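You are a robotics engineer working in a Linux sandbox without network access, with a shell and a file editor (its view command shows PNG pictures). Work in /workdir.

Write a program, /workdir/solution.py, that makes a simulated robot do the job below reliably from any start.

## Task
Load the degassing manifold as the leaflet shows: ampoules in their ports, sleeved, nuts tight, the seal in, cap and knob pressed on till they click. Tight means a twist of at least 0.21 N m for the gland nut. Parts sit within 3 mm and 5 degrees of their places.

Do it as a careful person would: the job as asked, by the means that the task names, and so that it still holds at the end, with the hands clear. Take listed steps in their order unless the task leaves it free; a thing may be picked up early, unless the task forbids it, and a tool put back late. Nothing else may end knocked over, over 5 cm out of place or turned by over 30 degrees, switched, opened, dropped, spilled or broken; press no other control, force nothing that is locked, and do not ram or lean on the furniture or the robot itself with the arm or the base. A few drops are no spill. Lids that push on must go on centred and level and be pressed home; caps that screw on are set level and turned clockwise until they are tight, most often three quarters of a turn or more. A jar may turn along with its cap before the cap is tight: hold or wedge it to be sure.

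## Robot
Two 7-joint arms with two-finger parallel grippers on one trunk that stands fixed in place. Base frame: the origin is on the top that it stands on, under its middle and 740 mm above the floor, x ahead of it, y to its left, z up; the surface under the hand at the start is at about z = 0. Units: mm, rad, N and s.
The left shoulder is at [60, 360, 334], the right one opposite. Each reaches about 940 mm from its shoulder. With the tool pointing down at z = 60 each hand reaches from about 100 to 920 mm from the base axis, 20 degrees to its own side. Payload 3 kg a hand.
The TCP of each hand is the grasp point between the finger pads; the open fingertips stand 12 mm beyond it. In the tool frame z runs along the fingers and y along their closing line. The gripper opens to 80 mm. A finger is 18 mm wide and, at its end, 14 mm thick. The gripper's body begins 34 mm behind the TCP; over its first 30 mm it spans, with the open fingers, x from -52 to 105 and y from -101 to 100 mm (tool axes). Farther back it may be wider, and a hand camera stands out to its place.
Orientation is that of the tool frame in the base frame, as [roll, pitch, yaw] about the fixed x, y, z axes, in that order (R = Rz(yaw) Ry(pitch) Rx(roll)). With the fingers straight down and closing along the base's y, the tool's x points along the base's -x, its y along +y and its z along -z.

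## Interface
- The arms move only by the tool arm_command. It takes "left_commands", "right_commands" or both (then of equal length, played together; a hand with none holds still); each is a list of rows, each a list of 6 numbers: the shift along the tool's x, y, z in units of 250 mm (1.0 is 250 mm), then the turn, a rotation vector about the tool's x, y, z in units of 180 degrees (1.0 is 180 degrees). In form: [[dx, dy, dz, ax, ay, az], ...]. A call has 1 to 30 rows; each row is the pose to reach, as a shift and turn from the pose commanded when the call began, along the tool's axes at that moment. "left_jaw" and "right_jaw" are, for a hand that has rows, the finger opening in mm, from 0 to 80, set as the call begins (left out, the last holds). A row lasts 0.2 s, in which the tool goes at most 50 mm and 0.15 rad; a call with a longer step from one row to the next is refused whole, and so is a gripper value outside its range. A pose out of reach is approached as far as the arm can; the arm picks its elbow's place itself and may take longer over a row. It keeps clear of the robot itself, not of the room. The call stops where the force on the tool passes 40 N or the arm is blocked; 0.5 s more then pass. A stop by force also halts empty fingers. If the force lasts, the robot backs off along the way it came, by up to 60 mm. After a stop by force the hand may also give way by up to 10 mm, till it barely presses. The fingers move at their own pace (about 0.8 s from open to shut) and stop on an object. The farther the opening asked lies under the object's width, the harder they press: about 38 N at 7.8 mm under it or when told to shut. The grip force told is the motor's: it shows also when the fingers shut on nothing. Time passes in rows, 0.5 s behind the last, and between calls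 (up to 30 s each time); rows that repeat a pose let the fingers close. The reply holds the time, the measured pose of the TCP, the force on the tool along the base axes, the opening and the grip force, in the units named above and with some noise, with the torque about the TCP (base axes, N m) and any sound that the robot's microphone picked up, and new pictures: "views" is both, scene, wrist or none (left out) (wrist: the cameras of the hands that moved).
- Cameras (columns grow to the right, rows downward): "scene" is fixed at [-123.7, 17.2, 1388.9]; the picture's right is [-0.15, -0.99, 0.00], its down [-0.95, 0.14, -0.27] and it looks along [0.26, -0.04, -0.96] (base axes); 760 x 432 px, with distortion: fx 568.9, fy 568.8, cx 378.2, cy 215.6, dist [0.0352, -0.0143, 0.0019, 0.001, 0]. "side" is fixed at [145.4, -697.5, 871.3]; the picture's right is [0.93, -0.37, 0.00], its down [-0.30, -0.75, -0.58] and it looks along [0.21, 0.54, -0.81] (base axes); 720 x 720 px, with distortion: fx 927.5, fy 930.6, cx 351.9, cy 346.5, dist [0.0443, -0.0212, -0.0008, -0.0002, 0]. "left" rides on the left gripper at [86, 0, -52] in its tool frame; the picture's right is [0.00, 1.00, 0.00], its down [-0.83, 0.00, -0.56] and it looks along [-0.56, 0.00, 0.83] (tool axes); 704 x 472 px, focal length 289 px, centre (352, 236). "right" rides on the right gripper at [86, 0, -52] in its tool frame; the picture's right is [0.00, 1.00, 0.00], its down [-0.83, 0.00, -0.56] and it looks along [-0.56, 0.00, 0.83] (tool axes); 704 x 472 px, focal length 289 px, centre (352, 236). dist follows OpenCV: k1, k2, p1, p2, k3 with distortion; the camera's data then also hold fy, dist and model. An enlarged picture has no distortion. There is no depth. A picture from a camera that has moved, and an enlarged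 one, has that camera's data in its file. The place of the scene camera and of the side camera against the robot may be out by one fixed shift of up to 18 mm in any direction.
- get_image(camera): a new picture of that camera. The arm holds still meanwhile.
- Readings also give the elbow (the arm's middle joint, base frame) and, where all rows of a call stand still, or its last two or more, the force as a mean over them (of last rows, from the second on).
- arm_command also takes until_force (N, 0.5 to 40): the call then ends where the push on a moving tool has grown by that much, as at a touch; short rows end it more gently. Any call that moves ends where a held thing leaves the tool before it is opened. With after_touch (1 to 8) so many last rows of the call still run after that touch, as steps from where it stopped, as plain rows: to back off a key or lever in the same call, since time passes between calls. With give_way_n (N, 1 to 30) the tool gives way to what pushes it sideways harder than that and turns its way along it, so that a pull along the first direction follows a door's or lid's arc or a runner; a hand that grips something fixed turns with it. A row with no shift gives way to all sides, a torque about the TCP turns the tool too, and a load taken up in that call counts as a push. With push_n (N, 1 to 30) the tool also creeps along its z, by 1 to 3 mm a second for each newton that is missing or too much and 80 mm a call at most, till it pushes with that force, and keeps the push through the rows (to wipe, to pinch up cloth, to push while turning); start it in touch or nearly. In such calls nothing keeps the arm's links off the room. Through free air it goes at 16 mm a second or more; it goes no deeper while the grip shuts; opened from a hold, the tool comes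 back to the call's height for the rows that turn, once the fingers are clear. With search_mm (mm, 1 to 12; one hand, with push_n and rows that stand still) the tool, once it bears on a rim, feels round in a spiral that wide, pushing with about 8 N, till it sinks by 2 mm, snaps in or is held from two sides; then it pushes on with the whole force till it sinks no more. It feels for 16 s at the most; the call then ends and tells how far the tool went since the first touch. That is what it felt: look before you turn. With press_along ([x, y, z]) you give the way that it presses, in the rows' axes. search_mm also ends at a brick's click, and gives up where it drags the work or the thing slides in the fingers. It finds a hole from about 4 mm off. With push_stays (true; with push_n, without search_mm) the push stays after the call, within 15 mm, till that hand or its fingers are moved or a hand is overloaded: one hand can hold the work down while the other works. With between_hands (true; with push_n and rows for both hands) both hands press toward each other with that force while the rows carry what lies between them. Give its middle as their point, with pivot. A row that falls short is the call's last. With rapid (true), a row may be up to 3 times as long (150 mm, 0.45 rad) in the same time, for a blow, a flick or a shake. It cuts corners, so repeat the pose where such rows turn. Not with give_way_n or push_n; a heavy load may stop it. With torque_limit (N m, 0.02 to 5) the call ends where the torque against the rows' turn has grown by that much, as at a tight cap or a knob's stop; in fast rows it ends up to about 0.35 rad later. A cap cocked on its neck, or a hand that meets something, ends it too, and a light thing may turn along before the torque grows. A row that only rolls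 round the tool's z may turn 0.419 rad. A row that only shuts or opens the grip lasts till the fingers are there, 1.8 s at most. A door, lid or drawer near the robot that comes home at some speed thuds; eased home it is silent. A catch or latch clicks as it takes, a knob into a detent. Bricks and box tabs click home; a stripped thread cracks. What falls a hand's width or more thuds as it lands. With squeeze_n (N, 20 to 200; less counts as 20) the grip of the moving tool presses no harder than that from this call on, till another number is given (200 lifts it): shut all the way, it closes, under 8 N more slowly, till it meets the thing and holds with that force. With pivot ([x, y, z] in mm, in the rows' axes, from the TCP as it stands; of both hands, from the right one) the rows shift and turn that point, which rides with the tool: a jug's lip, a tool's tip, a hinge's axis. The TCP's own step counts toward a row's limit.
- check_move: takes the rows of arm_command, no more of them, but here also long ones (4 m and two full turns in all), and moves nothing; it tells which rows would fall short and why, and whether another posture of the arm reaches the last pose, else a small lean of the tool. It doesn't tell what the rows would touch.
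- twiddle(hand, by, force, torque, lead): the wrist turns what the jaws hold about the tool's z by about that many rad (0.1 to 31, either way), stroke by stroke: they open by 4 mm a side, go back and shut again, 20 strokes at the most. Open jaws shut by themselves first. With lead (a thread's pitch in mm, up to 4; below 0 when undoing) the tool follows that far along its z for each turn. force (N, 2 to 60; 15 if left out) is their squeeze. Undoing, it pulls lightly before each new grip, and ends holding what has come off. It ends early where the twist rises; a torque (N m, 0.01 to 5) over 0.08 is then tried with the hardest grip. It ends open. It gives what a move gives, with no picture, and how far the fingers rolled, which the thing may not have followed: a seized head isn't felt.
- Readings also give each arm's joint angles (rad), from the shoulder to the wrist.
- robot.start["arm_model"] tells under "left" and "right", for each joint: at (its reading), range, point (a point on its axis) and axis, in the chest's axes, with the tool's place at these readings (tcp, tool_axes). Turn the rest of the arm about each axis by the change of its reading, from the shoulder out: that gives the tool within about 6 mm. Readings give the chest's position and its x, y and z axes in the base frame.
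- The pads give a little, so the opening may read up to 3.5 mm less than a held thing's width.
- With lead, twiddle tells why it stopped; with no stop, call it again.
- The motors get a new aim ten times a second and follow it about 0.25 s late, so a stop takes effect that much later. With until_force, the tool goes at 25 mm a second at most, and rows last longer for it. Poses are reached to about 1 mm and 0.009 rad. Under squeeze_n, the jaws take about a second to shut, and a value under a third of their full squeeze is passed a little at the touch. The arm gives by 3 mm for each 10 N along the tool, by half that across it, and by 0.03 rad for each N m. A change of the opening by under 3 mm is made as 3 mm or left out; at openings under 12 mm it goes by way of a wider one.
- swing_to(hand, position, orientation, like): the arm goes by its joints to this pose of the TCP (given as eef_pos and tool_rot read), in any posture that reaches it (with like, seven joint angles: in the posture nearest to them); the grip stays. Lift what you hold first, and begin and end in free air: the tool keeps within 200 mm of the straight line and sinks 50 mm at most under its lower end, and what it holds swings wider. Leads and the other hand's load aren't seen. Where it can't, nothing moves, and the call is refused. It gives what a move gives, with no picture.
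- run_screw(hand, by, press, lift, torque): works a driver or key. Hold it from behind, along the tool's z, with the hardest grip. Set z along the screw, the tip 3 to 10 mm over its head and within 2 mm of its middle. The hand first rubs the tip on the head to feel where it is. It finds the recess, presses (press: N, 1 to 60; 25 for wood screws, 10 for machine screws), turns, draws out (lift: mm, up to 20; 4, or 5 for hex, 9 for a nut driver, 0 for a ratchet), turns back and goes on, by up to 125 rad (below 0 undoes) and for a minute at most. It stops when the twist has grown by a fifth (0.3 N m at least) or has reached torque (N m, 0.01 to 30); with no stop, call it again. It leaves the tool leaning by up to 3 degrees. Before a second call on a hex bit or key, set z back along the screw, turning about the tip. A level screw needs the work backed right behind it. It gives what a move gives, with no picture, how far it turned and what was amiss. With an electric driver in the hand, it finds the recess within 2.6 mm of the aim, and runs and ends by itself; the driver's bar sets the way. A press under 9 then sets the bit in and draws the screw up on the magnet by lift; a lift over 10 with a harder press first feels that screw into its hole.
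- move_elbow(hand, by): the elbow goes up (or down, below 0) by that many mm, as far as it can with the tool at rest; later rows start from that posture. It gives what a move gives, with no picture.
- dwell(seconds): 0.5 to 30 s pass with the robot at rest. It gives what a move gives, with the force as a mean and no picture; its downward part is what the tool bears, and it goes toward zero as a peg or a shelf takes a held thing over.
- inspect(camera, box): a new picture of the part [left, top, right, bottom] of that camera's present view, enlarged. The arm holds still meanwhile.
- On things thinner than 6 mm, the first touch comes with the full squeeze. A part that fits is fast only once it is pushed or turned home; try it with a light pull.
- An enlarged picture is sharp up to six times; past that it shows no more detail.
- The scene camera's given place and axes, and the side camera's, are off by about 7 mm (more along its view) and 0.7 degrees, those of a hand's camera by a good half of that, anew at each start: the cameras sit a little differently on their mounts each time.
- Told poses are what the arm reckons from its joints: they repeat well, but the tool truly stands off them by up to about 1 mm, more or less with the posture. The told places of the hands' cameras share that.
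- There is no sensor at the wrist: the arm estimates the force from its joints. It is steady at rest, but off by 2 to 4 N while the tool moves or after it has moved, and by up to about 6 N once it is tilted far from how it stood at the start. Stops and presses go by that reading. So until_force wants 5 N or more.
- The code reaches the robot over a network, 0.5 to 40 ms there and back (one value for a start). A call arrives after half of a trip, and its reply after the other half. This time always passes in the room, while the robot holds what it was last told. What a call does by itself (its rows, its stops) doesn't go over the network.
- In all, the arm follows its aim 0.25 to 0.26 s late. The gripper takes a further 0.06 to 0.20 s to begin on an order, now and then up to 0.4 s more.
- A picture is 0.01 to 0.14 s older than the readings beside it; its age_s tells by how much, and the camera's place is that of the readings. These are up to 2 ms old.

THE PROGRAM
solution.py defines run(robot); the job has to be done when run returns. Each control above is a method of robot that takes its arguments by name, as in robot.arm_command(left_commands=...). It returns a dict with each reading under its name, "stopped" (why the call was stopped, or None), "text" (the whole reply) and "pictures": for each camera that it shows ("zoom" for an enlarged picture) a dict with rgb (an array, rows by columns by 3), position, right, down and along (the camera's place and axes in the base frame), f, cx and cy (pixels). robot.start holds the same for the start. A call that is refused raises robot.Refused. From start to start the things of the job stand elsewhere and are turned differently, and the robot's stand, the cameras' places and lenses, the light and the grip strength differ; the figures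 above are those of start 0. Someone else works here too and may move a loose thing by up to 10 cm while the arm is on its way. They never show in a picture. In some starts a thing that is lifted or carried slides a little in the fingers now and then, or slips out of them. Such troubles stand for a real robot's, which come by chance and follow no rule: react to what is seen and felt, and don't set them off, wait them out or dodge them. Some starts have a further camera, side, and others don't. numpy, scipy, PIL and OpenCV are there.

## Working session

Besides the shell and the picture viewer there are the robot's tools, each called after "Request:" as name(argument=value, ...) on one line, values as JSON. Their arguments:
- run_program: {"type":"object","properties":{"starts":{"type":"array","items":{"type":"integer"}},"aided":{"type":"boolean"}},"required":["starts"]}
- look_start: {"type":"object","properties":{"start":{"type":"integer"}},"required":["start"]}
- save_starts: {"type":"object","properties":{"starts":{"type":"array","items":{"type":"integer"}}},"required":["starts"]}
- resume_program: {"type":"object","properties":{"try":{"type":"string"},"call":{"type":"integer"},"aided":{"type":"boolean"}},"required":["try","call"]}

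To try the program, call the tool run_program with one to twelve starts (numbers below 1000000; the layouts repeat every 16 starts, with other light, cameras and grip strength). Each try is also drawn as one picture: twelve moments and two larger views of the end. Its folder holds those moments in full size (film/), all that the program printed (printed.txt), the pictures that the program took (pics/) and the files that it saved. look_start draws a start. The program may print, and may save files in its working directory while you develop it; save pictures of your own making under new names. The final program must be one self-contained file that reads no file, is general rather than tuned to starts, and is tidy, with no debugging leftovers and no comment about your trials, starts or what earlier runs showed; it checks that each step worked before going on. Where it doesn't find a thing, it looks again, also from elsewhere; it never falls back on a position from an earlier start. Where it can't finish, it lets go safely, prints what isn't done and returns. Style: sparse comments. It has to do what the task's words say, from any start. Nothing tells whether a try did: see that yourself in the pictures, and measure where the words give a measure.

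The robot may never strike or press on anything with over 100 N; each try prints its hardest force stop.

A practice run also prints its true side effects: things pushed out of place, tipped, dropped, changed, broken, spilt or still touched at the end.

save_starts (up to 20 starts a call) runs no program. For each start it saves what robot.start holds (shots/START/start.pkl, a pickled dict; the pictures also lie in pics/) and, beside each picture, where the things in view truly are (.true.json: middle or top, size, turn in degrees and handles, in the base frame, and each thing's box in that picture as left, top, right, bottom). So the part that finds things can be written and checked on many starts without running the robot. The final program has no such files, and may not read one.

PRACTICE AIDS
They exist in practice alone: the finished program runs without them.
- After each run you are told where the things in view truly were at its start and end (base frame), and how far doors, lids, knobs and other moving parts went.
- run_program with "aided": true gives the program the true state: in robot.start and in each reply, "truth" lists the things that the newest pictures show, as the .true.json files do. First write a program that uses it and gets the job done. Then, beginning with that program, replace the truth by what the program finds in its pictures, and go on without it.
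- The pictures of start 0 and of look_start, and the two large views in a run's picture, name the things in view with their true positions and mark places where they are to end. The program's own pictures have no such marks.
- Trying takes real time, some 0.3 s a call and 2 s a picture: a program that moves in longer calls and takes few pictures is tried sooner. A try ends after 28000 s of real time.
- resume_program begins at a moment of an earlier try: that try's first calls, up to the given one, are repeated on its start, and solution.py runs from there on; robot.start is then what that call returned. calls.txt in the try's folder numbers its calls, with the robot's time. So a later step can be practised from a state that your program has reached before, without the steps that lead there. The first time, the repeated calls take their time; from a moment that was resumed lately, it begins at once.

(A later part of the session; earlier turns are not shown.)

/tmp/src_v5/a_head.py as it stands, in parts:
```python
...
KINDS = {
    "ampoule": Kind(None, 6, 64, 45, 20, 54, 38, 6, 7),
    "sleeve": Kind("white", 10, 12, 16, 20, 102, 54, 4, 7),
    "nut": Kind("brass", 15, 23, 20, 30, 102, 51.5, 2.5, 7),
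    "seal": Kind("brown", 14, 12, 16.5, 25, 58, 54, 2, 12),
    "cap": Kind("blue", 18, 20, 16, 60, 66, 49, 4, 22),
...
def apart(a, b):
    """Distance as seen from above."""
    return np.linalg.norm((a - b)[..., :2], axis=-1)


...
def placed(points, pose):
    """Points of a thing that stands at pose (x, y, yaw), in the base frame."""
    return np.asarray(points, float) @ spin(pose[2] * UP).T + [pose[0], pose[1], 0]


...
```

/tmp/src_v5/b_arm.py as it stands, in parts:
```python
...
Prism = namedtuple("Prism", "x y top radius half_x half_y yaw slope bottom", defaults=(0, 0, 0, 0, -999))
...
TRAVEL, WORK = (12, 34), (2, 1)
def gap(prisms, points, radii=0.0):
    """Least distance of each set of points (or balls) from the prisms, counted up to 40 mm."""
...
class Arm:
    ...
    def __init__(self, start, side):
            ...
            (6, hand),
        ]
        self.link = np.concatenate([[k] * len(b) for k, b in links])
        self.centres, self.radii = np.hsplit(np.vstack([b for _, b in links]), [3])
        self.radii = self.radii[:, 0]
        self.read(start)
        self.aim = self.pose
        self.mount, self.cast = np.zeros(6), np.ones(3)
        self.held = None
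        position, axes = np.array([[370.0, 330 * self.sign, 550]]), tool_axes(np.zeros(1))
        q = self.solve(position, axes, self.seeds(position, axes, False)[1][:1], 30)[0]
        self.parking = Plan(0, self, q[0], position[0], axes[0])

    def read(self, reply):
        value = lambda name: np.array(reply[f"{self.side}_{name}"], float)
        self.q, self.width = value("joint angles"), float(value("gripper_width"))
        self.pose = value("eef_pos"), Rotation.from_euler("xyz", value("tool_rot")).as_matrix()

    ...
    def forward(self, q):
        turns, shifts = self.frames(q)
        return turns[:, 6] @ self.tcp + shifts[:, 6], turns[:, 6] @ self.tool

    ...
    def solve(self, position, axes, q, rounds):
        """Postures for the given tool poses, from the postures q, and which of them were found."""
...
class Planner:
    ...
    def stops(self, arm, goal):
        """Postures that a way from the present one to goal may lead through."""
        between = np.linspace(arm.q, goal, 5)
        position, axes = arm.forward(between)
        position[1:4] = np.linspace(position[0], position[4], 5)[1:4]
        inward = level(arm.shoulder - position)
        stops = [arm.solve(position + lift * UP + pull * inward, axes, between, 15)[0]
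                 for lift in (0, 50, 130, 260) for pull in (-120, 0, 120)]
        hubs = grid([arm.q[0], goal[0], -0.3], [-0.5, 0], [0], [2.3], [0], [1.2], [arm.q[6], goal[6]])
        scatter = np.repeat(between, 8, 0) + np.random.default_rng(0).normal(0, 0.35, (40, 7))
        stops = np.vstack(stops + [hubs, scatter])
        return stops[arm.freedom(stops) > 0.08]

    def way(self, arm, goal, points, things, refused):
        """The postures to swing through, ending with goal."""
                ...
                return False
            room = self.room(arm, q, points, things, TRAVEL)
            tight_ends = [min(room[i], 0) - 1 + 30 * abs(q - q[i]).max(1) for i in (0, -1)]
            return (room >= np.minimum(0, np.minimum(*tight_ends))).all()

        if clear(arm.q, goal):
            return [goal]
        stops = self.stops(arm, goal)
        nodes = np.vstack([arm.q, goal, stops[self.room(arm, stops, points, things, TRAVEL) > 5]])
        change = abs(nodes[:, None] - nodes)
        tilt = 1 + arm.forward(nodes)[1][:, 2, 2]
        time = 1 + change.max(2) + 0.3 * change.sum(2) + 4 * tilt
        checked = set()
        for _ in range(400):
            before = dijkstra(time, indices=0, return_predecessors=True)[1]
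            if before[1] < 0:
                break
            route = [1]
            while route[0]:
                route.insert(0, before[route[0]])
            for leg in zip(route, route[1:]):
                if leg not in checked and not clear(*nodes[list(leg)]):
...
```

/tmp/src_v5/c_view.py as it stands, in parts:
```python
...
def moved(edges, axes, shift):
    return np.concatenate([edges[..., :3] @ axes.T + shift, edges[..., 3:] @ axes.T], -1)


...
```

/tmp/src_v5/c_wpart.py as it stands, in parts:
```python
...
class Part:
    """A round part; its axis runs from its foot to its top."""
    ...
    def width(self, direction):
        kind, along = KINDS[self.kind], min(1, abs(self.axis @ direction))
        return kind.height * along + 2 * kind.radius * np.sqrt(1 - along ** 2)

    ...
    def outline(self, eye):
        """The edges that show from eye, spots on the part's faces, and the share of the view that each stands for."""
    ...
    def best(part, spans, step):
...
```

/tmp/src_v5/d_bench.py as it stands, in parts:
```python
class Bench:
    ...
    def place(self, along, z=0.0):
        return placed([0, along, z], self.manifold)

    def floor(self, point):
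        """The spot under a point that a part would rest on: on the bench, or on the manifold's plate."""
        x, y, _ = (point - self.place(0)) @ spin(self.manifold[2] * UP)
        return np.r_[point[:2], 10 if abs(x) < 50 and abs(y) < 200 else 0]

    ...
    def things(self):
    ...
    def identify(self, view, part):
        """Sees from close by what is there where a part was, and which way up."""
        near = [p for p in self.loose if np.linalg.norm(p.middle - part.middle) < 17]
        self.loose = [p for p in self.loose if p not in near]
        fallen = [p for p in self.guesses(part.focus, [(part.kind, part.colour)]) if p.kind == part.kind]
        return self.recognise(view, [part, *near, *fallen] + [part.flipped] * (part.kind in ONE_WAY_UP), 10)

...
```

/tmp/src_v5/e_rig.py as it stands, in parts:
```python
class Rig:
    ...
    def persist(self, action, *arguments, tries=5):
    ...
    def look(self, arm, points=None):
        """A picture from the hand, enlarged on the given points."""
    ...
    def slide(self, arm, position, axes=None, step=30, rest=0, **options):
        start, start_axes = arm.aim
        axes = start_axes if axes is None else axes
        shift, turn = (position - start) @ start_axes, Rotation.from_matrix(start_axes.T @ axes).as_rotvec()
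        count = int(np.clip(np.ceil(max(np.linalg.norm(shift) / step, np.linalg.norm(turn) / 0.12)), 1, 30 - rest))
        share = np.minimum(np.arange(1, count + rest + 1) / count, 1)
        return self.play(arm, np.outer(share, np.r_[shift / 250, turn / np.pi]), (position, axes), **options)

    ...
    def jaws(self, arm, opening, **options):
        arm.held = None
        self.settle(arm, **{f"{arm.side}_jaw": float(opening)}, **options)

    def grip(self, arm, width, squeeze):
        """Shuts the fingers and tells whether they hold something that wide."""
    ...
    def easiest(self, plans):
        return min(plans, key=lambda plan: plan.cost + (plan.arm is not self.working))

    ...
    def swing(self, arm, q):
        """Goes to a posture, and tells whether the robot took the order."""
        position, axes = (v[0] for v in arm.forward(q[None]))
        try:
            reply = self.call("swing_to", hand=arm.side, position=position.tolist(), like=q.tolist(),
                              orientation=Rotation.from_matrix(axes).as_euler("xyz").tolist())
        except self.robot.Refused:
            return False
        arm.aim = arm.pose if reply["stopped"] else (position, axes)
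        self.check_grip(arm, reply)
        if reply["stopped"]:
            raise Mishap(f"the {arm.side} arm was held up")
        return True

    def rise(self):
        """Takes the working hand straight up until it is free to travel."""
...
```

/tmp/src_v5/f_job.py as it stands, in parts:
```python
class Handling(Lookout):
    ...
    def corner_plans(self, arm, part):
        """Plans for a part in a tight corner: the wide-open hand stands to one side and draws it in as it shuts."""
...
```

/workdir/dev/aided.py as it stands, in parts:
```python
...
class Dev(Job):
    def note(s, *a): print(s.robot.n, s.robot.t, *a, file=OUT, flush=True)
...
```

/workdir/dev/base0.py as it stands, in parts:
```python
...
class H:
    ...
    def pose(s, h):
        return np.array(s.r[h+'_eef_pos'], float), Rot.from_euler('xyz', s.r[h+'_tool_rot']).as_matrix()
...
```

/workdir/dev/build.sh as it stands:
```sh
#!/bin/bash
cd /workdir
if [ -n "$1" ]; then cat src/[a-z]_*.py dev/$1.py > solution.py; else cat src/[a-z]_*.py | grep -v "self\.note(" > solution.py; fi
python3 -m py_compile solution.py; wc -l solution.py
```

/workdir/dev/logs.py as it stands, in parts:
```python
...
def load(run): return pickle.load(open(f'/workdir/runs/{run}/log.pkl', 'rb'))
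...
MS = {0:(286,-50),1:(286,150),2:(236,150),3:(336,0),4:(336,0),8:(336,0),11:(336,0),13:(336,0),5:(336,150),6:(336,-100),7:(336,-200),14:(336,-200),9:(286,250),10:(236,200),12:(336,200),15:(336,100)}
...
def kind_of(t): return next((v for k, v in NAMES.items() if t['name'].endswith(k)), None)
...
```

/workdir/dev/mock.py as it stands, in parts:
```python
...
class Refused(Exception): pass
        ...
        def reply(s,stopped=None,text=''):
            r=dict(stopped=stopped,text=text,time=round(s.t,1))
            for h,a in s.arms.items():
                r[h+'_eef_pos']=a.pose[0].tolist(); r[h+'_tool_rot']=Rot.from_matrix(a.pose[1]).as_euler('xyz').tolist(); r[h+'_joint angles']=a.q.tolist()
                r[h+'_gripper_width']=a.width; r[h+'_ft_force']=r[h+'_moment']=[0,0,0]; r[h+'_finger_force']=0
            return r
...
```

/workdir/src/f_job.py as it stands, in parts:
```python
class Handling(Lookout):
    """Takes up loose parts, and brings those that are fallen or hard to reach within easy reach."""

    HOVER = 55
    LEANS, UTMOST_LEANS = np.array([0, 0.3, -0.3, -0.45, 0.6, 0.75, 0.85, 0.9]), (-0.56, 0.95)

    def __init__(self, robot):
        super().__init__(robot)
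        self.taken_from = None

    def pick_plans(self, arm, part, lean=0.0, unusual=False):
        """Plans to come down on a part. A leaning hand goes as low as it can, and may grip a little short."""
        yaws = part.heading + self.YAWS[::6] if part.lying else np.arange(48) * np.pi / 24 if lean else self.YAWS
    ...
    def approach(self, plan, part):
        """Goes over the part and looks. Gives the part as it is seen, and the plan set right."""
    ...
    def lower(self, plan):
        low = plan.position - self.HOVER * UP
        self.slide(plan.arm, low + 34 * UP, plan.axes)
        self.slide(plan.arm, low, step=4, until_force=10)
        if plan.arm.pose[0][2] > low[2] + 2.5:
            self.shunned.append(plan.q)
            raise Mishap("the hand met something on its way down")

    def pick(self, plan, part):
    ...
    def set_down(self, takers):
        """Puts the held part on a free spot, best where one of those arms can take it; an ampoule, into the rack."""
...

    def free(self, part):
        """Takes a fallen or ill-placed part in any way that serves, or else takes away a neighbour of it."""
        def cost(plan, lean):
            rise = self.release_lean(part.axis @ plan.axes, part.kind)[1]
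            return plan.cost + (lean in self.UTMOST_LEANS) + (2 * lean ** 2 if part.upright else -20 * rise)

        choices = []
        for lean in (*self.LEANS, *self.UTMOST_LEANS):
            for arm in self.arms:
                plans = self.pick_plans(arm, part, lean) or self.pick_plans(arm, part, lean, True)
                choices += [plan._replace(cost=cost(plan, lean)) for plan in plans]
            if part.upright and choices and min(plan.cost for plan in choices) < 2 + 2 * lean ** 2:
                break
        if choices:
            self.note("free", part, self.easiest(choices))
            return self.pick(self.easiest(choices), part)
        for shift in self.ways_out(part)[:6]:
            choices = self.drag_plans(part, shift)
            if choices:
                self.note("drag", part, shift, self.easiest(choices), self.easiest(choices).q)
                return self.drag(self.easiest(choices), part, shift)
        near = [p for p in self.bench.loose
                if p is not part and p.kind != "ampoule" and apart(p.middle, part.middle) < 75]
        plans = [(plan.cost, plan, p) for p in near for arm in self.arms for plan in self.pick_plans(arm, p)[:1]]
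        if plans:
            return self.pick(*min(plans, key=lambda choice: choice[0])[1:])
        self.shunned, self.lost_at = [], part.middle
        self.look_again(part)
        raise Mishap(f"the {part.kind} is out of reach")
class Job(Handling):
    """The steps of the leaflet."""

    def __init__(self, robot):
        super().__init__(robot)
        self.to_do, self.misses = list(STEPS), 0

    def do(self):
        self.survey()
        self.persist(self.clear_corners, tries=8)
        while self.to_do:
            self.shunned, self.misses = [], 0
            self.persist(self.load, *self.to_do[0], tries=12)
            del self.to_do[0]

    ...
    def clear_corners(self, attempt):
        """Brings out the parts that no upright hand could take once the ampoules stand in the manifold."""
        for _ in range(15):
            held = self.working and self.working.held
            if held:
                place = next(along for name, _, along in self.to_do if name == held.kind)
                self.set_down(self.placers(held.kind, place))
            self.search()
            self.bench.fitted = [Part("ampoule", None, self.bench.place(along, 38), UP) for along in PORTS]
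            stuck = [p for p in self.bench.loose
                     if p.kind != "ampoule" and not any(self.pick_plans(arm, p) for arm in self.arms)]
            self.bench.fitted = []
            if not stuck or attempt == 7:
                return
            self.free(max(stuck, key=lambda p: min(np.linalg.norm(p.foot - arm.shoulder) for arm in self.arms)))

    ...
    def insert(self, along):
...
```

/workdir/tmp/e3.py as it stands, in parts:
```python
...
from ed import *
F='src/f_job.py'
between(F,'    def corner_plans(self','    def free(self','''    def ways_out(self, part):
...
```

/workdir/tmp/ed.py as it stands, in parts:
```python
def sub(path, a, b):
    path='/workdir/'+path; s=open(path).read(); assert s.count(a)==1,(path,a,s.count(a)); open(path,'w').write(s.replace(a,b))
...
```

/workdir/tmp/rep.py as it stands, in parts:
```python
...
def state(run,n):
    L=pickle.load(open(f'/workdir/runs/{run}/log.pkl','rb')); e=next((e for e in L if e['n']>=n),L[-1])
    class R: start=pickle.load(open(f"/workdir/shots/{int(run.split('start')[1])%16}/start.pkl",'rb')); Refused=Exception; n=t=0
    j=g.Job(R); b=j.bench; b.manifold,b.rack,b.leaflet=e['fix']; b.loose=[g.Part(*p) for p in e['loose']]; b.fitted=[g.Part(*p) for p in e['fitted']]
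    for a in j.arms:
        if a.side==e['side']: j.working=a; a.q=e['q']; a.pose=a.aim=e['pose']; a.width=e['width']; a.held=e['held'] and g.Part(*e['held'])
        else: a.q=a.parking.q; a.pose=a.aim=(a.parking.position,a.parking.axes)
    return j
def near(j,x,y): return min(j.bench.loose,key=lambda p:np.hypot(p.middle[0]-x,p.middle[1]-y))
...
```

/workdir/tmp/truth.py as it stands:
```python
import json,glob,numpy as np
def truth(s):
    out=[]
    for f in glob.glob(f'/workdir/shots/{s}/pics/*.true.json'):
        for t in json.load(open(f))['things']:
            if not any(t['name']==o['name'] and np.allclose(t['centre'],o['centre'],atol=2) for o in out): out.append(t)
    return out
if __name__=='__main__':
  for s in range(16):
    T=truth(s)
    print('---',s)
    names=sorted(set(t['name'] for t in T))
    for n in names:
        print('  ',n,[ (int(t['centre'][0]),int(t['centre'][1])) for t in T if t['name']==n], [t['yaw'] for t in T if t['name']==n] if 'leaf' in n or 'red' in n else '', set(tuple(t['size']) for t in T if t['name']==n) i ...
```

```bash
cd /workdir && cat > tmp/dz2.py <<'EOF'
import sys; sys.path.insert(0,'/workdir/tmp'); sys.path.insert(0,'/workdir/dev')
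from rep import *
from truth import truth
from logs import kind_of,MS
UP=g.UP
def job(n):
    TT=truth(n); P=[g.Part(kind_of(t),g.KINDS[kind_of(t)].colour or t['name'].split()[0],np.r_[t['centre'][:2],0.],UP) for t in TT if kind_of(t)]
    M=np.r_[MS[n],0.]; L=next(t for t in TT if 'leaflet' in t['name']); yaw=np.radians(L['yaw']+90)
    class R: start=pickle.load(open(f"/workdir/shots/{n}/start.pkl",'rb')); Refused=Exception; n=t=0
    j=g.Job(R); b=j.bench; b.manifold,b.rack,b.leaflet=M,M+[120,0,0],np.r_[g.placed([-96,0,0],[*L['centre'][:2],yaw])[:2],yaw]; b.loose=P
    for a in j.arms: a.q=a.parking.q; a.pose=a.aim=(a.parking.position,a.parking.axes)
    return j
REAL=[g.Prism(0,0,99,48)]+[b for y in (360,-360) for b in (g.Prism(60,y,99,72),g.Prism(-16,y,99,0,84,96))]
def samples(n,count,seed=0):
    j=job(n); rng=np.random.default_rng(seed); P=[p for p in j.bench.loose if p.kind!='ampoule']; out=[]
    for _ in range(count):
        p=P[rng.integers(len(P))]
        for _ in range(200):
            a=rng.uniform(0,6.283); q=p.moved(rng.uniform(40,100)*np.array([np.cos(a),np.sin(a),0]))
            if g.gap([b for b in j.bench.things() if b!=p.prism]+REAL,q.foot[None]+3*UP)>g.KINDS[p.kind].radius+5 and q.foot[0]>-90: break
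        out.append((p,q))
    return j,out
if __name__=='__main__':
    tot=0
    for n in range(16):
        j,S=samples(n,400); d=[(p,q) for p,q in S if min(g.apart(q.foot,a.shoulder) for a in j.arms)<128 or g.gap(REAL,q.foot[None]+3*UP)<g.KINDS[q.kind].radius+20]
        print(n,len(d)/4,end=' | '); tot+=len(d)/400/16
    print(tot)
EOF
python3 tmp/dz2.py
```

```text
0 3.75 | 1 0.5 | 2 11.25 | 3 2.25 | 4 3.75 | 5 1.5 | 6 4.0 | 7 3.0 | 8 6.25 | 9 2.25 | 10 5.5 | 11 0.0 | 12 5.25 | 13 0.5 | 14 3.75 | 15 0.0 | 0.033437499999999995
```

```bash
cd /workdir && cat > tmp/dz3.py <<'EOF'
import sys; sys.path.insert(0,'/workdir/tmp')
from dz2 import *
from multiprocessing import Pool
spin,tool_axes,hand_points,grid,level,KINDS=g.spin,g.tool_axes,g.hand_points,g.grid,g.level,g.KINDS
def corner(self,arm,part):
    spot, points, plans = self.bench.floor(part.middle), hand_points(80), []
    for lean, tilt, side in grid([0.6, 0.9, 0.95], [0, 0.09], [-1, 1]):
        axes = spin(np.outer(np.arange(96) * np.pi / 48, UP)) @ spin([side * tilt, 0, 0]) @ tool_axes(0, lean)
        across = side * level(axes[:, :, 1])
        aside = np.array([(35 - part.width(way) / 2) * way for way in across])
        low = spot - aside - 7 * axes[:, :, 2] * [1, 1, 0] + (1.5 - (points @ axes[0].T)[:, 2].min()) * UP
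        plans += self.plans(arm, low + [[self.HOVER * UP], [0 * UP]], axes, 80, [part.prism], True)
        if plans: break
    return plans
def setup(n,p,q):
    j=job(n); j.bench.loose=[x for x in j.bench.loose if x.kind=='ampoule']+[p]
    amp=[g.Part("ampoule", None, j.bench.place(a, 38), UP) for a in g.PORTS]; j.bench.fitted=amp
    early=not any(j.pick_plans(a,p) for a in j.arms)
    j.bench.loose=[x for x in j.bench.loose if x.kind=='ampoule' and early]+[q]; j.bench.fitted=[] if early else amp
    return j,early
def tier(a):
    n,p,q=a; p,q=g.Part(*p),g.Part(*q); j,early=setup(n,p,q)
    for un in (False,True):
        for lean in (*j.LEANS,*j.UTMOST_LEANS):
            if any(j.pick_plans(arm,q,lean,un) for arm in j.arms): return 0,early
    return (1 if any(corner(j,arm,q) for arm in j.arms) else 2),early
T=lambda p:(p.kind,p.colour,p.foot,p.axis)
if __name__=='__main__':
    A=[]
    for n in range(16):
        j,S=samples(n,200); A+=[(n,T(p),T(q)) for p,q in S]
    with Pool(2) as P: R=P.map(tier,A,20)
    pickle.dump((A,R),open('/workdir/tmp/dz3.pkl','wb'))
    for n in range(16): print(n,[sum(r[0]==k for a,r in zip(A,R) if a[0]==n)/2 for k in (1,2)],end=' | ')
    print(np.mean([r[0]==2 for r in R]))
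EOF
OMP_NUM_THREADS=1 OPENBLAS_NUM_THREADS=1 timeout 570 python3 tmp/dz3.py
```

```text
Traceback (most recent call last):
  File "/workdir/tmp/dz3.py", line 31, in <module>
    j,S=samples(n,200); A+=[(n,T(p),T(q)) for p,q in S]
        ~~~~~~~^^^^^^^
  File "/workdir/tmp/dz2.py", line 15, in samples
    j=job(n); rng=np.random.default_rng(seed); P=[p for p in j.bench.loose if p.kind!='ampoule']; out=[]
  File "/workdir/tmp/dz2.py", line 9, in job
    class R: start=pickle.load(open(f"/workdir/shots/{n}/start.pkl",'rb')); Refused=Exception; n=t=0
  File "/workdir/tmp/dz2.py", line 9, in R
    class R: start=pickle.load(open(f"/workdir/shots/{n}/start.pkl",'rb')); Refused=Exception; n=t=0
                                                      ^
NameError: name 'n' is not defined. Did you mean: 'np'?
```

```bash
cd /workdir && sed -i 's|^def job(n):|def job(lay):\n    n=lay|; s|shots/{n}/start.pkl|shots/{lay}/start.pkl|' tmp/dz2.py && OMP_NUM_THREADS=1 OPENBLAS_NUM_THREADS=1 timeout 570 python3 tmp/dz3.py
```

```text
0 [0.0, 3.5] | 1 [0.0, 0.0] | 2 [0.0, 7.5] | 3 [0.5, 0.5] | 4 [0.0, 3.5] | 5 [0.0, 0.5] | 6 [0.0, 1.5] | 7 [0.0, 1.0] | 8 [0.0, 3.5] | 9 [0.0, 1.0] | 10 [0.5, 3.0] | 11 [0.0, 0.0] | 12 [0.0, 2.5] | 13 [0.0, 0.0] | 14 [0.0, 3.0] | 15 [0.0, 0.0] | 0.019375
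```

```bash
cd /workdir && cat > tmp/dz4.py <<'EOF'
import sys; sys.path.insert(0,'/workdir/tmp')
from dz2 import *
A,R=pickle.load(open('/workdir/tmp/dz3.pkl','rb'))
for a,r in zip(A,R):
    if r[0]==2:
        q=a[2][2]; print(a[0],a[2][0],np.round(q[:2]).astype(int),'E' if r[1] else 'L','r',round(min(np.hypot(q[0]-60,abs(q[1])-360),999)),'mast',round(np.hypot(*q[:2])),'dM',np.round(q[:2]-MS[a[0]]).astype(int),end=' | ')
EOF
python3 tmp/dz4.py
```

```text
0 nut [ 156 -307] E r 110 mast 345 dM [-130 -257] | 0 nut [ 147 -315] E r 98 mast 347 dM [-139 -265] | 0 sleeve [154 309] L r 107 mast 345 dM [-132  359] | 0 sleeve [129 301] L r 90 mast 327 dM [-157  351] | 0 nut [ 129 -284] E r 103 mast 312 dM [-157 -234] | 0 cap [616 215] E r 574 mast 653 dM [330 265] | 0 cap [631 233] E r 585 mast 673 dM [345 283] | 2 seal [167 385] E r 110 mast 420 dM [-69 235] | 2 sleeve [118 279] E r 100 mast 303 dM [-118  129] | 2 sleeve [ 98 271] E r 96 mast 288 dM [-138  121] | 2 cap [162 348] E r 102 mast 384 dM [-74 198] | 2 sleeve [121 297] E r 88 mast 321 dM [-115  147] | 2 cap [161 390] E r 105 mast 422 dM [-75 240] | 2 cap [167 370] E r 107 mast 406 dM [-69 220] | 2 sleeve [125 284] E r 101 mast 310 dM [-111  134] | 2 sleeve [111 278] E r 97 mast 299 dM [-125  128] | 2 cap [171 383] E r 113 mast 420 dM [-65 233] | 2 sleeve [132 282] E r 106 mast 312 dM [-104  132] | 2 seal [154 368] E r 95 mast 399 dM [-82 218] | 2 sleeve [ 91 254] E r 111 mast 270 dM [-145  104] | 2 seal [152 387] E r 96 mast 416 dM [-84 237] | 2 sleeve [150 317] E r 99 mast 351 dM [-86 167] | 3 nut [ 161 -324] L r 107 mast 362 dM [-175 -324] | 4 knob [ 165 -369] E r 106 mast 404 dM [-171 -369] | 4 knob [ 147 -303] E r 104 mast 337 dM [-189 -303] | 4 knob [ 130 -282] E r 105 mast 310 dM [-206 -282] | 4 knob [ 120 -287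] E r 95 mast 311 dM [-216 -287] | 4 knob [ 125 -293] E r 94 mast 318 dM [-211 -293] | 4 sleeve [162 336] L r 105 mast 373 dM [-174  336] | 4 knob [ 125 -284] E r 100 mast 311 dM [-211 -284] | 5 sleeve [163 319] L r 111 mast 358 dM [-173  169] | 6 knob [ 126 -445] E r 108 mast 463 dM [-210 -345] | 6 nut [ 109 -274] L r 99 mast 295 dM [-227 -174] | 6 nut [ 109 -263] L r 109 mast 284 dM [-227 -163] | 7 nut [ 139 -421] E r 99 mast 443 dM [-197 -221] | 7 nut [ 182 -340] L r 124 mast 385 dM [-154 -140] | 8 sleeve [134 301] E r 94 mast 330 dM [-202  301] | 8 seal [140 411] E r 95 mast 434 dM [-196  411] | 8 seal [134 295] E r 98 mast 324 dM [-202  295] | 8 sleeve [146 330] E r 91 mast 361 dM [-190  330] | 8 seal [135 306] E r 92 mast 334 dM [-201  306] | 8 seal [150 342] E r 92 mast 373 dM [-186  342] | 8 seal [156 325] E r 102 mast 361 dM [-180  325] | 9 cap [157 315] E r 107 mast 352 dM [-129   65] | 9 cap [156 322] E r 103 mast 358 dM [-130   72] | 10 sleeve [170 346] E r 111 mast 386 dM [-66 146] | 10 sleeve [167 349] E r 108 mast 387 dM [-69 149] | 10 sleeve [169 284] E r 133 mast 330 dM [-67  84] | 10 sleeve [165 356] E r 105 mast 392 dM [-71 156] | 10 seal [146 421] E r 105 mast 445 dM [-90 221] | 10 sleeve [103 270] E r 99 mast 289 dM [-133   70] | 12 sleeve [124 286] E r 98 mast 311 dM [-212   86] | 12 sleeve [127 288] E r 98 mast 315 dM [-209   88] | 12 sleeve [132 282] E r 106 mast 312 dM [-204   82] | 12 sleeve [113 273] E r 102 mast 296 dM [-223   73] | 12 sleeve [116 275] E r 102 mast 298 dM [-220   75] | 14 nut [ 126 -281] E r 103 mast 308 dM [-210  -81] | 14 nut [ 169 -375] E r 110 mast 411 dM [-167 -175] | 14 nut [ 152 -331] E r 97 mast 364 dM [-184 -131] | 14 nut [ 164 -327] E r 109 mast 366 dM [-172 -127] | 14 nut [ 157 -363] E r 97 mast 396 dM [-179 -163] |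 14 nut [ 158 -335] E r 102 mast 371 dM [-178 -135] | 
```

```bash
cd /workdir && cat > tmp/dz5.py <<'EOF'
import sys; sys.path.insert(0,'/workdir/tmp')
from dz3 import *
gap=g.gap
def variants(self,part):
    kind=KINDS[part.kind]; things=[b for b in self.bench.things() if b!=part.prism]+self.planner.trunk
    spot=self.bench.floor(part.middle); top=part.width(UP); out=[]
    yaws=np.arange(96)*np.pi/48
    for L in (25,):
      back=-g.level(tool_axes(yaws,.5)[:,:,2])
      now=gap(things,spot[None]+5*UP); way=spot+5*UP+np.linspace(0,L*back,6,axis=1)
      ok=(gap(things,way)>min(now,kind.radius+3)-.5)
      if not ok.any(): continue
      back=back[ok]
      for mode,opening in (('pinch',80),('pinch',2*kind.radius+12),('drag',0),('drag7',0)):
        for lean in (0.6,0.85,0.95,1.0,1.05,1.1):
          for tilt in (0,):
            A=tool_axes(yaws[ok],lean); tip=A@[-9,0,12]
            if opening:
                z=1.5-(hand_points(opening)@A[0].T)[:,2].min(); edge=z+tip[0,2]
                if edge>top-4: continue
                front=min(top-1.5-edge,18*np.sin(lean))/np.tan(lean)+.25*kind.radius
                low=spot+edge*UP-tip+front*back
            else: low=spot+(top+3)*UP-tip+(.4 if mode=='drag' else .7)*kind.radius*back
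            for arm in self.arms:
                P=self.plans(arm,[low+L*back+55*UP,low+L*back,low]+([] if opening else [low-4*UP,low-4*UP+L*back]),A,opening,[part.prism],True)
                if P: out.append((mode,opening,lean,L,round(P[0].cost,1))); break
    return out
def one(a):
    n,p,q=a; p,q=g.Part(*p),g.Part(*q); j,early=setup(n,p,q); return variants(j,q)
if __name__=='__main__':
    A,R=pickle.load(open('/workdir/tmp/dz3.pkl','rb')); A=[a for a,r in zip(A,R) if r[0]==2]
    Z=np.array([0,0,1.]); A+=[(2,('cap','blue',np.array([229,418,0.]),Z),('cap','blue',np.array([164,384,0.]),Z)),(2,('sleeve','white',np.array([57,231,0.]),Z),('sleeve','white',np.array([7,250,0.]),Z))]
    with Pool(2) as P: V=P.map(one,A,2)
    for a,v in zip(A,V):
        q=a[2][2]; best={}
        for m in v: best.setdefault(m[:2],m[2])
        print(a[0],a[2][0],np.round(q[:2]).astype(int),round(np.hypot(q[0]-60,abs(q[1])-360)),' '.join(f'{k[0]}{k[1] or ""}:{l}' for k,l in best.items()),end=' | ')
    print(); print(len(A),{m:sum(any(x[0]==m for x in v) for v in V) for m in ('pinch','drag','drag7')},sum(bool(v) for v in V))
EOF
OMP_NUM_THREADS=1 OPENBLAS_NUM_THREADS=1 timeout 570 python3 tmp/dz5.py
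```

```text
0 nut [ 156 -307] 110 pinch42:0.95 drag:0.95 drag7:0.95 | 0 nut [ 147 -315] 98 pinch80:1.0 pinch42:1.0 | 0 sleeve [154 309] 107 pinch80:0.95 pinch32:0.95 | 0 sleeve [129 301] 90  | 0 nut [ 129 -284] 103 pinch80:0.95 pinch42:0.95 | 0 cap [616 215] 574 pinch80:0.95 pinch48:0.95 drag:1.1 drag7:1.0 | 0 cap [631 233] 585 pinch80:0.95 pinch48:0.95 drag:1.1 drag7:1.0 | 2 seal [167 385] 110 pinch40:0.95 drag7:0.95 | 2 sleeve [118 279] 100  | 2 sleeve [ 98 271] 96  | 2 cap [162 348] 102  | 2 sleeve [121 297] 88  | 2 cap [161 390] 105 pinch80:0.95 pinch48:0.95 drag7:0.95 | 2 cap [167 370] 107 drag7:1.05 | 2 sleeve [125 284] 101  | 2 sleeve [111 278] 97  | 2 cap [171 383] 113 pinch80:0.95 pinch48:0.95 drag:0.95 drag7:0.95 | 2 sleeve [132 282] 106  | 2 seal [154 368] 95  | 2 sleeve [ 91 254] 111 pinch80:0.95 pinch32:0.95 drag:1.05 drag7:0.95 | 2 seal [152 387] 96  | 2 sleeve [150 317] 99  | 3 nut [ 161 -324] 107 pinch80:0.95 pinch42:0.95 drag7:0.95 | 4 knob [ 165 -369] 106 pinch80:0.95 pinch42:0.95 drag7:0.95 | 4 knob [ 147 -303] 104 pinch80:0.95 pinch42:0.95 drag7:1.05 | 4 knob [ 130 -282] 105 pinch80:0.95 pinch42:0.95 drag7:1.0 | 4 knob [ 120 -287] 95 pinch80:1.05 | 4 knob [ 125 -293] 94  | 4 sleeve [162 336] 105 pinch80:1.0 pinch32:1.0 | 4 knob [ 125 -284] 100 pinch80:1.0 pinch42:1.0 | 5 sleeve [163 319] 111 pinch32:1.0 | 6 knob [ 126 -445] 108 pinch80:0.95 pinch42:0.95 drag:1.1 drag7:0.95 | 6 nut [ 109 -274] 99 pinch80:1.0 pinch42:1.0 | 6 nut [ 109 -263] 109 pinch80:0.95 pinch42:0.95 drag:1.05 drag7:0.95 | 7 nut [ 139 -421] 99 pinch80:0.95 pinch42:0.95 | 7 nut [ 182 -340] 124 pinch80:0.85 pinch42:0.85 drag:0.85 drag7:0.85 | 8 sleeve [134 301] 94  | 8 seal [140 411] 95  | 8 seal [134 295] 98  | 8 sleeve [146 330] 91  | 8 seal [135 306] 92  | 8 seal [150 342] 92  | 8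 seal [156 325] 102 pinch80:1.0 pinch40:1.0 | 9 cap [157 315] 107  | 9 cap [156 322] 103  | 10 sleeve [170 346] 111  | 10 sleeve [167 349] 108  | 10 sleeve [169 284] 133  | 10 sleeve [165 356] 105  | 10 seal [146 421] 105 pinch40:1.0 drag7:1.05 | 10 sleeve [103 270] 99  | 12 sleeve [124 286] 98  | 12 sleeve [127 288] 98  | 12 sleeve [132 282] 106 pinch80:1.0 pinch32:1.0 | 12 sleeve [113 273] 102  | 12 sleeve [116 275] 102  | 14 nut [ 126 -281] 103 pinch80:0.95 pinch42:0.95 drag7:1.1 | 14 nut [ 169 -375] 110 pinch80:0.95 pinch42:0.95 drag:0.95 drag7:0.95 | 14 nut [ 152 -331] 97 pinch80:1.0 pinch42:1.0 | 14 nut [ 164 -327] 109 pinch80:0.95 pinch42:0.95 drag:1.05 drag7:0.95 | 14 nut [ 157 -363] 97  | 14 nut [ 158 -335] 102 pinch80:1.0 pinch42:1.0 | 2 cap [164 384] 107 pinch80:0.95 pinch48:0.95 drag7:0.95 | 2 sleeve [  7 250] 122 pinch32:0.85 drag:0.95 drag7:0.85 | 
64 {'pinch': 33, 'drag': 11, 'drag7': 21} 34
```

```bash
cd /workdir && cp /tmp/src_v5/f_job.py src/f_job.py && cat > tmp/e4.py <<'EOF'
import sys; sys.path.insert(0,'/workdir/tmp')
from ed import *
F='src/f_job.py'
sub(F,'    HOVER = 55\n','    HOVER, DRAW = 55, 25\n')
sub(F,'    def free(self','''    def draw_plans(self, arm, part):
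        """Plans to reach in low for a part that is close to the robot, and to draw it out with the fingertips."""
        radius, spot, yaws = KINDS[part.kind].radius, self.bench.floor(part.middle), np.arange(96) * np.pi / 48
        things = [b for b in self.bench.things() if b != part.prism] + self.planner.trunk
        out = -level(tool_axes(yaws, 1)[:, :, 2])
        room = gap(things, spot + 5 * UP + np.linspace(0, self.DRAW * out, 6, axis=1))
        clear, plans = room > min(gap(things, spot[None] + 5 * UP), radius + 3) - 0.5, []
        for lean, slack, beyond in grid([0.85, 0.95, 1, 1.05], [12, 36], [0.1, -0.25]) if clear.any() else ():
            axes = tool_axes(yaws[clear], lean)
            opening, tip = max(part.width(closing) for closing in axes[:, :, 1]) + slack, axes @ [-9, 0, 12]
            height = 1.5 - (hand_points(opening) @ axes[0].T)[:, 2].min()
            overlap = part.width(UP) - 1.5 - (height + tip[0, 2])
            short = min(overlap / np.tan(lean), 18 * np.cos(lean)) - beyond * radius
            inner = spot + height * UP - tip * [1, 1, 0] + short * out[clear]
            outer = inner + self.DRAW * out[clear]
            if overlap > 2.5:
                found = self.plans(arm, [outer + self.HOVER * UP, outer, inner], axes, min(opening, 80), [part.prism], True)
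                plans += [plan._replace(cost=plan.cost + 0.3 * short + 8 / overlap - 4 * beyond) for plan in found[:1]]
        return plans

    def draw_out(self, plan, part):
        plan, part = self.approach(plan, part)
        arm, low, shift = plan.arm, plan.position - self.HOVER * UP, -self.DRAW * level(plan.axes[:, 2])
        self.lower(plan)
        try:
            self.slide(arm, low - shift, step=4, until_force=10)
            self.note("in", arm.pose[0] - low + shift)
            if self.grip(arm, part.width(plan.axes[:, 1]), 20):
                self.bench.loose.remove(part)
                part = part.moved(shift)
                self.bench.loose.append(part)
            self.note("pinched", arm.width)
        finally:
            self.slide(arm, low, plan.axes, step=4, until_force=15)
            self.jaws(arm, plan.opening)
            self.slide(arm, plan.position, plan.axes, step=14)
        self.lost_at, self.fallen = part.middle, True
        self.note("drawn", self.bench.identify(self.look(arm), part))

    def free(self''')
sub(F,'''            return self.pick(self.easiest(choices), part)
''','''            return self.pick(self.easiest(choices), part)
        choices = [plan for arm in self.arms for plan in self.draw_plans(arm, part)]
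        if choices:
            self.note("draw", part, self.easiest(choices), self.easiest(choices).q)
            return self.draw_out(self.easiest(choices), part)
''')
EOF
python3 tmp/e4.py && bash dev/build.sh log && cat > tmp/r2.py <<'EOF'
import sys; sys.path.insert(0,'/workdir/tmp')
from rep import *
for run,n,x,y in (('045_start66',180,164,384),('045_start82',150,7,250),('045_start138',282,128,264),('045_start138',84,128,264)):
    j=state(run,n); p=near(j,x,y); t=time.time(); P=sorted([q for a in j.arms for q in j.draw_plans(a,p)],key=lambda p:p.cost); print(p,len(P),round(time.time()-t,1),*P[:3],sep='\n  ')
def tryway(j,arm,q):
    t=time.time()
    try: w=j.planner.way(arm,q,j.outline(arm),j.bench.things(),[]); return len(w),round(time.time()-t,1)
    except g.Mishap: return None,round(time.time()-t,1)
j=state('045_start138',298); a=j.working; print(a,a.q,a.pose[0],a.width,'park',tryway(j,a,a.parking.q), j.planner.room(a,a.q[None],j.outline(a),j.bench.things(),g.TRAVEL))
q0=a.q
for dz in (-30,-20,-10,10,20,40):
    a.q=a.solve((a.pose[0]+[0,0,dz])[None],a.pose[1][None],q0[None],10)[0][0]; print(dz,tryway(j,a,a.parking.q),j.planner.room(a,a.q[None],j.outline(a),j.bench.things(),g.TRAVEL))
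j=state('045_start138',50); a=j.working; j.bench.loose.append(g.Part('nut','brass',np.array([-51.3,-126.5,0]),g.UP)); p=near(j,-51,-126); print(a.q,p)
for lean in (.3,.6,.75,.9):
    for pl in (j.pick_plans(a,p,lean) or j.pick_plans(a,p,lean,True))[:3]: print(lean,round(pl.cost,1),pl.q,tryway(j,a,pl.q))
EOF
python3 tmp/r2.py
```

```text
1719 solution.py
<blue cap [164. 384.   0.] [0. 0. 1.]>
  4
  1.0
  <left cost 7.9 at [197. 409.  76.] z [-0.67 -0.51 -0.54] y [-0.61  0.79  0.  ] open 48.0>
  <left cost 8.8 at [201. 409.  73.] z [-0.68 -0.45 -0.58] y [-0.56  0.83  0.  ] open 48.0>
  <left cost 9.2 at [197. 413.  73.] z [-0.61 -0.54 -0.58] y [-0.66  0.75  0.  ] open 72.0>
<white sleeve [  6.7 249.5   0. ] [0. 0. 1.]>
  6
  2.5
  <left cost 8.8 at [ 19. 215.  73.] z [-0.26  0.77 -0.58] y [0.95 0.32 0.  ] open 32.0>
  <left cost 9.5 at [ 21. 214.  71.] z [-0.29  0.69 -0.66] y [0.92 0.38 0.  ] open 32.0>
  <left cost 9.6 at [ 17. 212.  71.] z [-0.19  0.73 -0.66] y [0.97 0.26 0.  ] open 56.0>
<white sleeve [127.7 263.3   0. ] [0. 0. 1.]>
  0
  0.7
<white sleeve [129.3 264.2   0. ] [0. 0. 1.]>
  0
  0.6
left [ 0.68  0.12  0.52  2.93 -0.14  1.06  0.16] [107.1 250.1  73.9] 79.9 park (None, 0.6) [1.96]
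-30 (2, 0.4) [-8.08]
-20 (None, 0.5) [0.63]
-10 (None, 0.6) [0.81]
10 (2, 0.4) [2.34]
20 (1, 0.0) [3.2]
40 (1, 0.0) [3.2]
[0.75 0.12 0.62 2.34 0.48 0.79 1.18] <brass nut [ -51.3 -126.5    0. ] [0. 0. 1.]>
0.3 4.3 [ 2.75  0.68 -0.88  2.19  0.48  0.82 -0.95] (None, 1.3)
0.3 4.4 [ 2.76  0.66 -0.87  2.21  0.44  0.77 -1.04] (None, 1.5)
0.3 4.4 [ 2.77  0.67 -0.88  2.21  0.45  0.78 -1.05] (None, 1.5)
0.6 2.0 [ 0.91  0.97  0.99  1.84 -0.65  1.44  0.54] (None, 0.9)
0.6 2.1 [ 0.98  0.86  0.86  1.87 -0.48  1.33  0.54] (None, 0.9)
0.6 2.1 [ 0.89  1.04  1.06  1.83 -0.77  1.52  0.5 ] (None, 0.8)
0.75 1.9 [ 2.42  0.65 -0.47  1.98 -0.25  1.14 -0.62] (None, 2.0)
0.75 2.0 [ 2.46  0.63 -0.49  2.04 -0.33  1.06 -0.67] (None, 2.1)
0.75 2.1 [ 2.42  0.66 -0.47  1.97 -0.25  1.14 -0.62] (None, 1.9)
0.9 1.6 [ 2.44  0.74 -0.47  1.88 -0.29  1.29 -0.6 ] (None, 2.1)
0.9 1.8 [ 2.39  0.77 -0.45  1.81 -0.21  1.37 -0.56] (None, 2.4)
0.9 1.8 [ 2.44  0.74 -0.47  1.87 -0.28  1.29 -0.6 ] (None, 2.4)
```

```bash
cd /workdir && cat > tmp/wb.py <<'EOF'
import sys; sys.path.insert(0,'/workdir/tmp')
from dz3 import *
def gen(a):
    n,p,q=a; p,q=g.Part(*p),g.Part(*q); j,early=setup(n,p,q); P=[]
    if any(j.pick_plans(arm,q) for arm in j.arms): return []
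    for lean in (0.3,-0.3,0.6,0.9,0.95):
        for arm in j.arms: P+=(j.pick_plans(arm,q,lean) or j.pick_plans(arm,q,lean,True))[:1]
    P=P or [x for arm in j.arms for x in (j.corner_plans(arm,q) or j.draw_plans(arm,q))]
    return [(a,x.arm.side,x.q,x.opening) for x in sorted(P,key=lambda x:x.cost)[:2]]
def test(c):
    (n,p,q),side,Q,op=c; j,early=setup(n,g.Part(*p),g.Part(*q)); arm=j.arms[side=='right']; arm.width=op; res=[]; t=time.process_time()
    rng=np.random.default_rng(1); pos,ax=arm.forward(Q[None]); off=arm.solve(pos+rng.normal(0,1.2,3),ax,Q[None],5)[0][0]
    for s,e in ((arm.parking.q,Q),(off,arm.parking.q)):
        arm.q=s
        try: res.append(len(j.planner.way(arm,e,j.outline(arm),j.bench.things(),[])))
        except g.Mishap: res.append(0)
    return res+[time.process_time()-t]
if __name__=='__main__':
    if not os.path.exists('/workdir/tmp/wb.pkl'):
        A,R=pickle.load(open('/workdir/tmp/dz3.pkl','rb')); A=[a for a in A if a[0] in (2,9,10,0,14,7)][::3]
        with Pool(2) as P: C=sum(P.map(gen,A,5),[])
        pickle.dump(C,open('/workdir/tmp/wb.pkl','wb'))
    C=pickle.load(open('/workdir/tmp/wb.pkl','rb'))
    with Pool(2) as P: R=np.array(P.map(test,C,5))
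    print(len(C),'fail in',(R[:,0]==0).sum(),'fail out',(R[:,1]==0).sum(),'out only',((R[:,1]==0)&(R[:,0]>0)).sum(),'legs',R[:,:2].mean(),'time',R[:,2].mean(),R[:,2].max())
    for c,r in zip(C,R):
        if not r[:2].all(): print(c[0][0],np.round(c[0][2][2][:2]),c[1],c[2],r[:2])
EOF
OMP_NUM_THREADS=1 OPENBLAS_NUM_THREADS=1 timeout 570 python3 tmp/wb.py | head -40
```

```text
301 fail in 14 fail out 10 out only 0 legs 1.526578073089701 time 0.34092931188704323 4.138934482
2 [  1. 216.] left [ 2.13  0.16  0.02  2.83 -0.2   1.1  -0.03] [0. 3.]
2 [-14. 155.] right [ 2.54  0.71 -0.59  2.04 -0.57  1.01 -0.72] [0. 0.]
2 [-14. 155.] right [ 2.53  0.69 -0.59  2.06 -0.55  0.96 -0.74] [0. 0.]
2 [-4. 71.] right [ 1.06  0.86  0.77  1.84 -0.49  1.64  0.31] [0. 0.]
2 [-4. 71.] right [ 1.    0.99  0.91  1.78 -0.66  1.8   0.33] [0. 0.]
2 [-26. 181.] left [ 2.26  0.22  0.    2.72 -0.31  1.14 -0.08] [0. 3.]
2 [-26. 181.] left [ 2.25  0.19  0.    2.76 -0.32  1.09 -0.08] [0. 3.]
2 [-16. 190.] left [ 2.2   0.2   0.01  2.75 -0.26  1.13 -0.06] [0. 0.]
2 [-16. 190.] left [ 2.19  0.18  0.01  2.78 -0.26  1.08 -0.06] [0. 0.]
10 [ -2. 229.] left [ 2.11  0.16  0.01  2.84 -0.1   1.09 -0.02] [0. 0.]
10 [ -2. 229.] right [ 0.58  0.97  1.05  2.12 -1.53  0.66  0.92] [0. 0.]
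10 [ 12. 220.] right [ 0.53  0.97  1.05  2.14 -1.49  0.61  0.74] [0. 0.]
10 [   5. -230.] left [ 0.55  0.98  1.04  2.12 -1.49  0.63  0.74] [0. 0.]
10 [  5. 238.] left [ 2.1   0.14  0.01  2.87 -0.11  1.08 -0.01] [0. 3.]
```

```bash
cd /workdir && grep -n "def stops" -A14 src/b_arm.py && grep -c "draw_plans" src/f_job.py && cat > tmp/e5.py <<'EOF'
import sys; sys.path.insert(0,'/workdir/tmp')
from ed import *
B='src/b_arm.py'
sub(B,"for lift in (0, 50, 130, 260) for pull in (-120, 0, 120)]","for lift in (0, 20, 50, 130, 260) for pull in (-120, 0, 120)]")
sub(B,"things, TRAVEL) > 5]])","things, TRAVEL) > 2]])")
EOF
python3 tmp/e5.py && bash dev/build.sh log && OMP_NUM_THREADS=1 OPENBLAS_NUM_THREADS=1 timeout 570 python3 tmp/wb.py | head -40; python3 tmp/r2.py | tail -19 | head -7
```

```text
217:    def stops(self, arm, goal):
218-        """Postures that a way from the present one to goal may lead through."""
219-        between = np.linspace(arm.q, goal, 5)
220-        position, axes = arm.forward(between)
221-        position[1:4] = np.linspace(position[0], position[4], 5)[1:4]
222-        inward = level(arm.shoulder - position)
223-        stops = [arm.solve(position + lift * UP + pull * inward, axes, between, 15)[0]
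224-                 for lift in (0, 50, 130, 260) for pull in (-120, 0, 120)]
225-        hubs = grid([arm.q[0], goal[0], -0.3], [-0.5, 0], [0], [2.3], [0], [1.2], [arm.q[6], goal[6]])
226-        scatter = np.repeat(between, 8, 0) + np.random.default_rng(0).normal(0, 0.35, (40, 7))
227-        stops = np.vstack(stops + [hubs, scatter])
228-        return stops[arm.freedom(stops) > 0.08]
229-
230-    def way(self, arm, goal, points, things, refused):
231-        """The postures to swing through, ending with goal."""
2
1719 solution.py
301 fail in 15 fail out 12 out only 0 legs 1.5116279069767442 time 0.4522590206411964 5.867632519000001
0 [616. 215.] left [ 0.15  0.43 -0.06  2.35  2.15  0.78  0.38] [0. 3.]
0 [616. 215.] left [ 0.15  0.43 -0.06  2.35  2.15  0.78  0.38] [0. 3.]
2 [  1. 216.] left [ 2.13  0.16  0.02  2.83 -0.2   1.1  -0.03] [0. 0.]
2 [-14. 155.] right [ 2.54  0.71 -0.59  2.04 -0.57  1.01 -0.72] [0. 0.]
2 [-14. 155.] right [ 2.53  0.69 -0.59  2.06 -0.55  0.96 -0.74] [0. 0.]
2 [-4. 71.] right [ 1.06  0.86  0.77  1.84 -0.49  1.64  0.31] [0. 0.]
2 [-4. 71.] right [ 1.    0.99  0.91  1.78 -0.66  1.8   0.33] [0. 0.]
2 [-26. 181.] left [ 2.26  0.22  0.    2.72 -0.31  1.14 -0.08] [0. 0.]
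2 [-26. 181.] left [ 2.25  0.19  0.    2.76 -0.32  1.09 -0.08] [0. 0.]
2 [-16. 190.] left [ 2.2   0.2   0.01  2.75 -0.26  1.13 -0.06] [0. 0.]
2 [-16. 190.] left [ 2.19  0.18  0.01  2.78 -0.26  1.08 -0.06] [0. 0.]
10 [ -2. 229.] left [ 2.11  0.16  0.01  2.84 -0.1   1.09 -0.02] [0. 0.]
10 [ -2. 229.] right [ 0.58  0.97  1.05  2.12 -1.53  0.66  0.92] [0. 3.]
10 [   5. -230.] left [ 0.55  0.98  1.04  2.12 -1.49  0.63  0.74] [0. 0.]
10 [  5. 238.] left [ 2.1   0.14  0.01  2.87 -0.11  1.08 -0.01] [0. 0.]
-30 (2, 0.5) [-8.08]
-20 (2, 0.6) [0.63]
-10 (3, 1.2) [0.81]
10 (2, 0.5) [2.34]
20 (1, 0.0) [3.2]
40 (1, 0.0) [3.2]
[0.75 0.12 0.62 2.34 0.48 0.79 1.18] <brass nut [ -51.3 -126.5    0. ] [0. 0. 1.]>
```

```bash
cd /workdir && sed -i 's/for _ in range(400):/for _ in range(900):/' src/b_arm.py && bash dev/build.sh log && OMP_NUM_THREADS=1 OPENBLAS_NUM_THREADS=1 timeout 570 python3 tmp/wb.py | head -1; python3 tmp/r2.py | grep park
```

```text
1719 solution.py
301 fail in 6 fail out 6 out only 1 legs 1.5863787375415281 time 0.5019584465913625 6.701108142999999
left [ 0.68  0.12  0.52  2.93 -0.14  1.06  0.16] [107.1 250.1  73.9] 79.9 park (2, 0.6) [1.96]
```

```bash
cd /workdir && cat > tmp/e6.py <<'EOF'
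import sys; sys.path.insert(0,'/workdir/tmp')
from ed import *
B='src/b_arm.py'; E='src/e_rig.py'; F='src/f_job.py'
sub(B,"np.vstack(stops + [hubs, scatter])","np.vstack(stops + [hubs, scatter] + arm.trail[-4:])")
sub(B,"        self.held = None\n        position, axes = np.array([[370","        self.held, self.trail = None, []\n        position, axes = np.array([[370")
sub(E,'''        arm.aim = arm.pose if reply["stopped"] else (position, axes)
''','''        arm.aim = arm.pose if reply["stopped"] else (position, axes)
        arm.trail.append(q)
''')
sub(F,"self.persist(self.clear_corners, tries=8)","self.persist(self.clear_corners, tries=self.TRIES)")
sub(F,"*self.to_do[0], tries=12)","*self.to_do[0], tries=self.TRIES)")
sub(F,"if not stuck or attempt == 7:","if not stuck or attempt == self.TRIES - 1:")
sub(F,'''    """The steps of the leaflet."""
''','''    """The steps of the leaflet."""

    TRIES = 18
''')
sub('tmp/wb.py',"try: res.append(len(j.planner.way(arm,e,j.outline(arm),j.bench.things(),[])))","try: w=j.planner.way(arm,e,j.outline(arm),j.bench.things(),[]); res.append(len(w)); arm.trail=w")
EOF
python3 tmp/e6.py && bash dev/build.sh log && OMP_NUM_THREADS=1 OPENBLAS_NUM_THREADS=1 timeout 570 python3 tmp/wb.py | head -8
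cat > tmp/body.py <<'EOF'
part=min(b.loose,key=lambda p:min(apart(p.middle,a.shoulder) for a in job.arms)); print(part)
for k in range(3):
    try:
        job.rise(); job.free(min(b.loose,key=lambda p:apart(p.middle,part.middle)))
    except Mishap as e: print('MISHAP',e)
    if job.working.held: print('held',job.working.held); job.set_down(job.arms); break
print(open('out.txt').read()[-2500:])
EOF
python3 dev/resume.py 045_start66 180 tmp/body.py; grep -n " 288\.[0-9] s\| 283\.[0-9] s" runs/045_start66/calls.txt
```

```text
1722 solution.py
301 fail in 6 fail out 5 out only 0 legs 1.5913621262458473 time 0.5270151628205985 7.239421522000001
2 [-14. 155.] right [ 2.54  0.71 -0.59  2.04 -0.57  1.01 -0.72] [0. 0.]
2 [-14. 155.] right [ 2.53  0.69 -0.59  2.06 -0.55  0.96 -0.74] [0. 0.]
2 [-4. 71.] right [ 1.06  0.86  0.77  1.84 -0.49  1.64  0.31] [0. 0.]
2 [-4. 71.] right [ 1.    0.99  0.91  1.78 -0.66  1.8   0.33] [0. 0.]
10 [ -2. 229.] right [ 0.58  0.97  1.05  2.12 -1.53  0.66  0.92] [0. 3.]
10 [   5. -230.] left [ 0.55  0.98  1.04  2.12 -1.49  0.63  0.74] [0. 0.]
176:176 283.5 s arm_command
177:177 283.5 s get_image
179:179 288.1 s arm_command
180:180 288.1 s get_image
```

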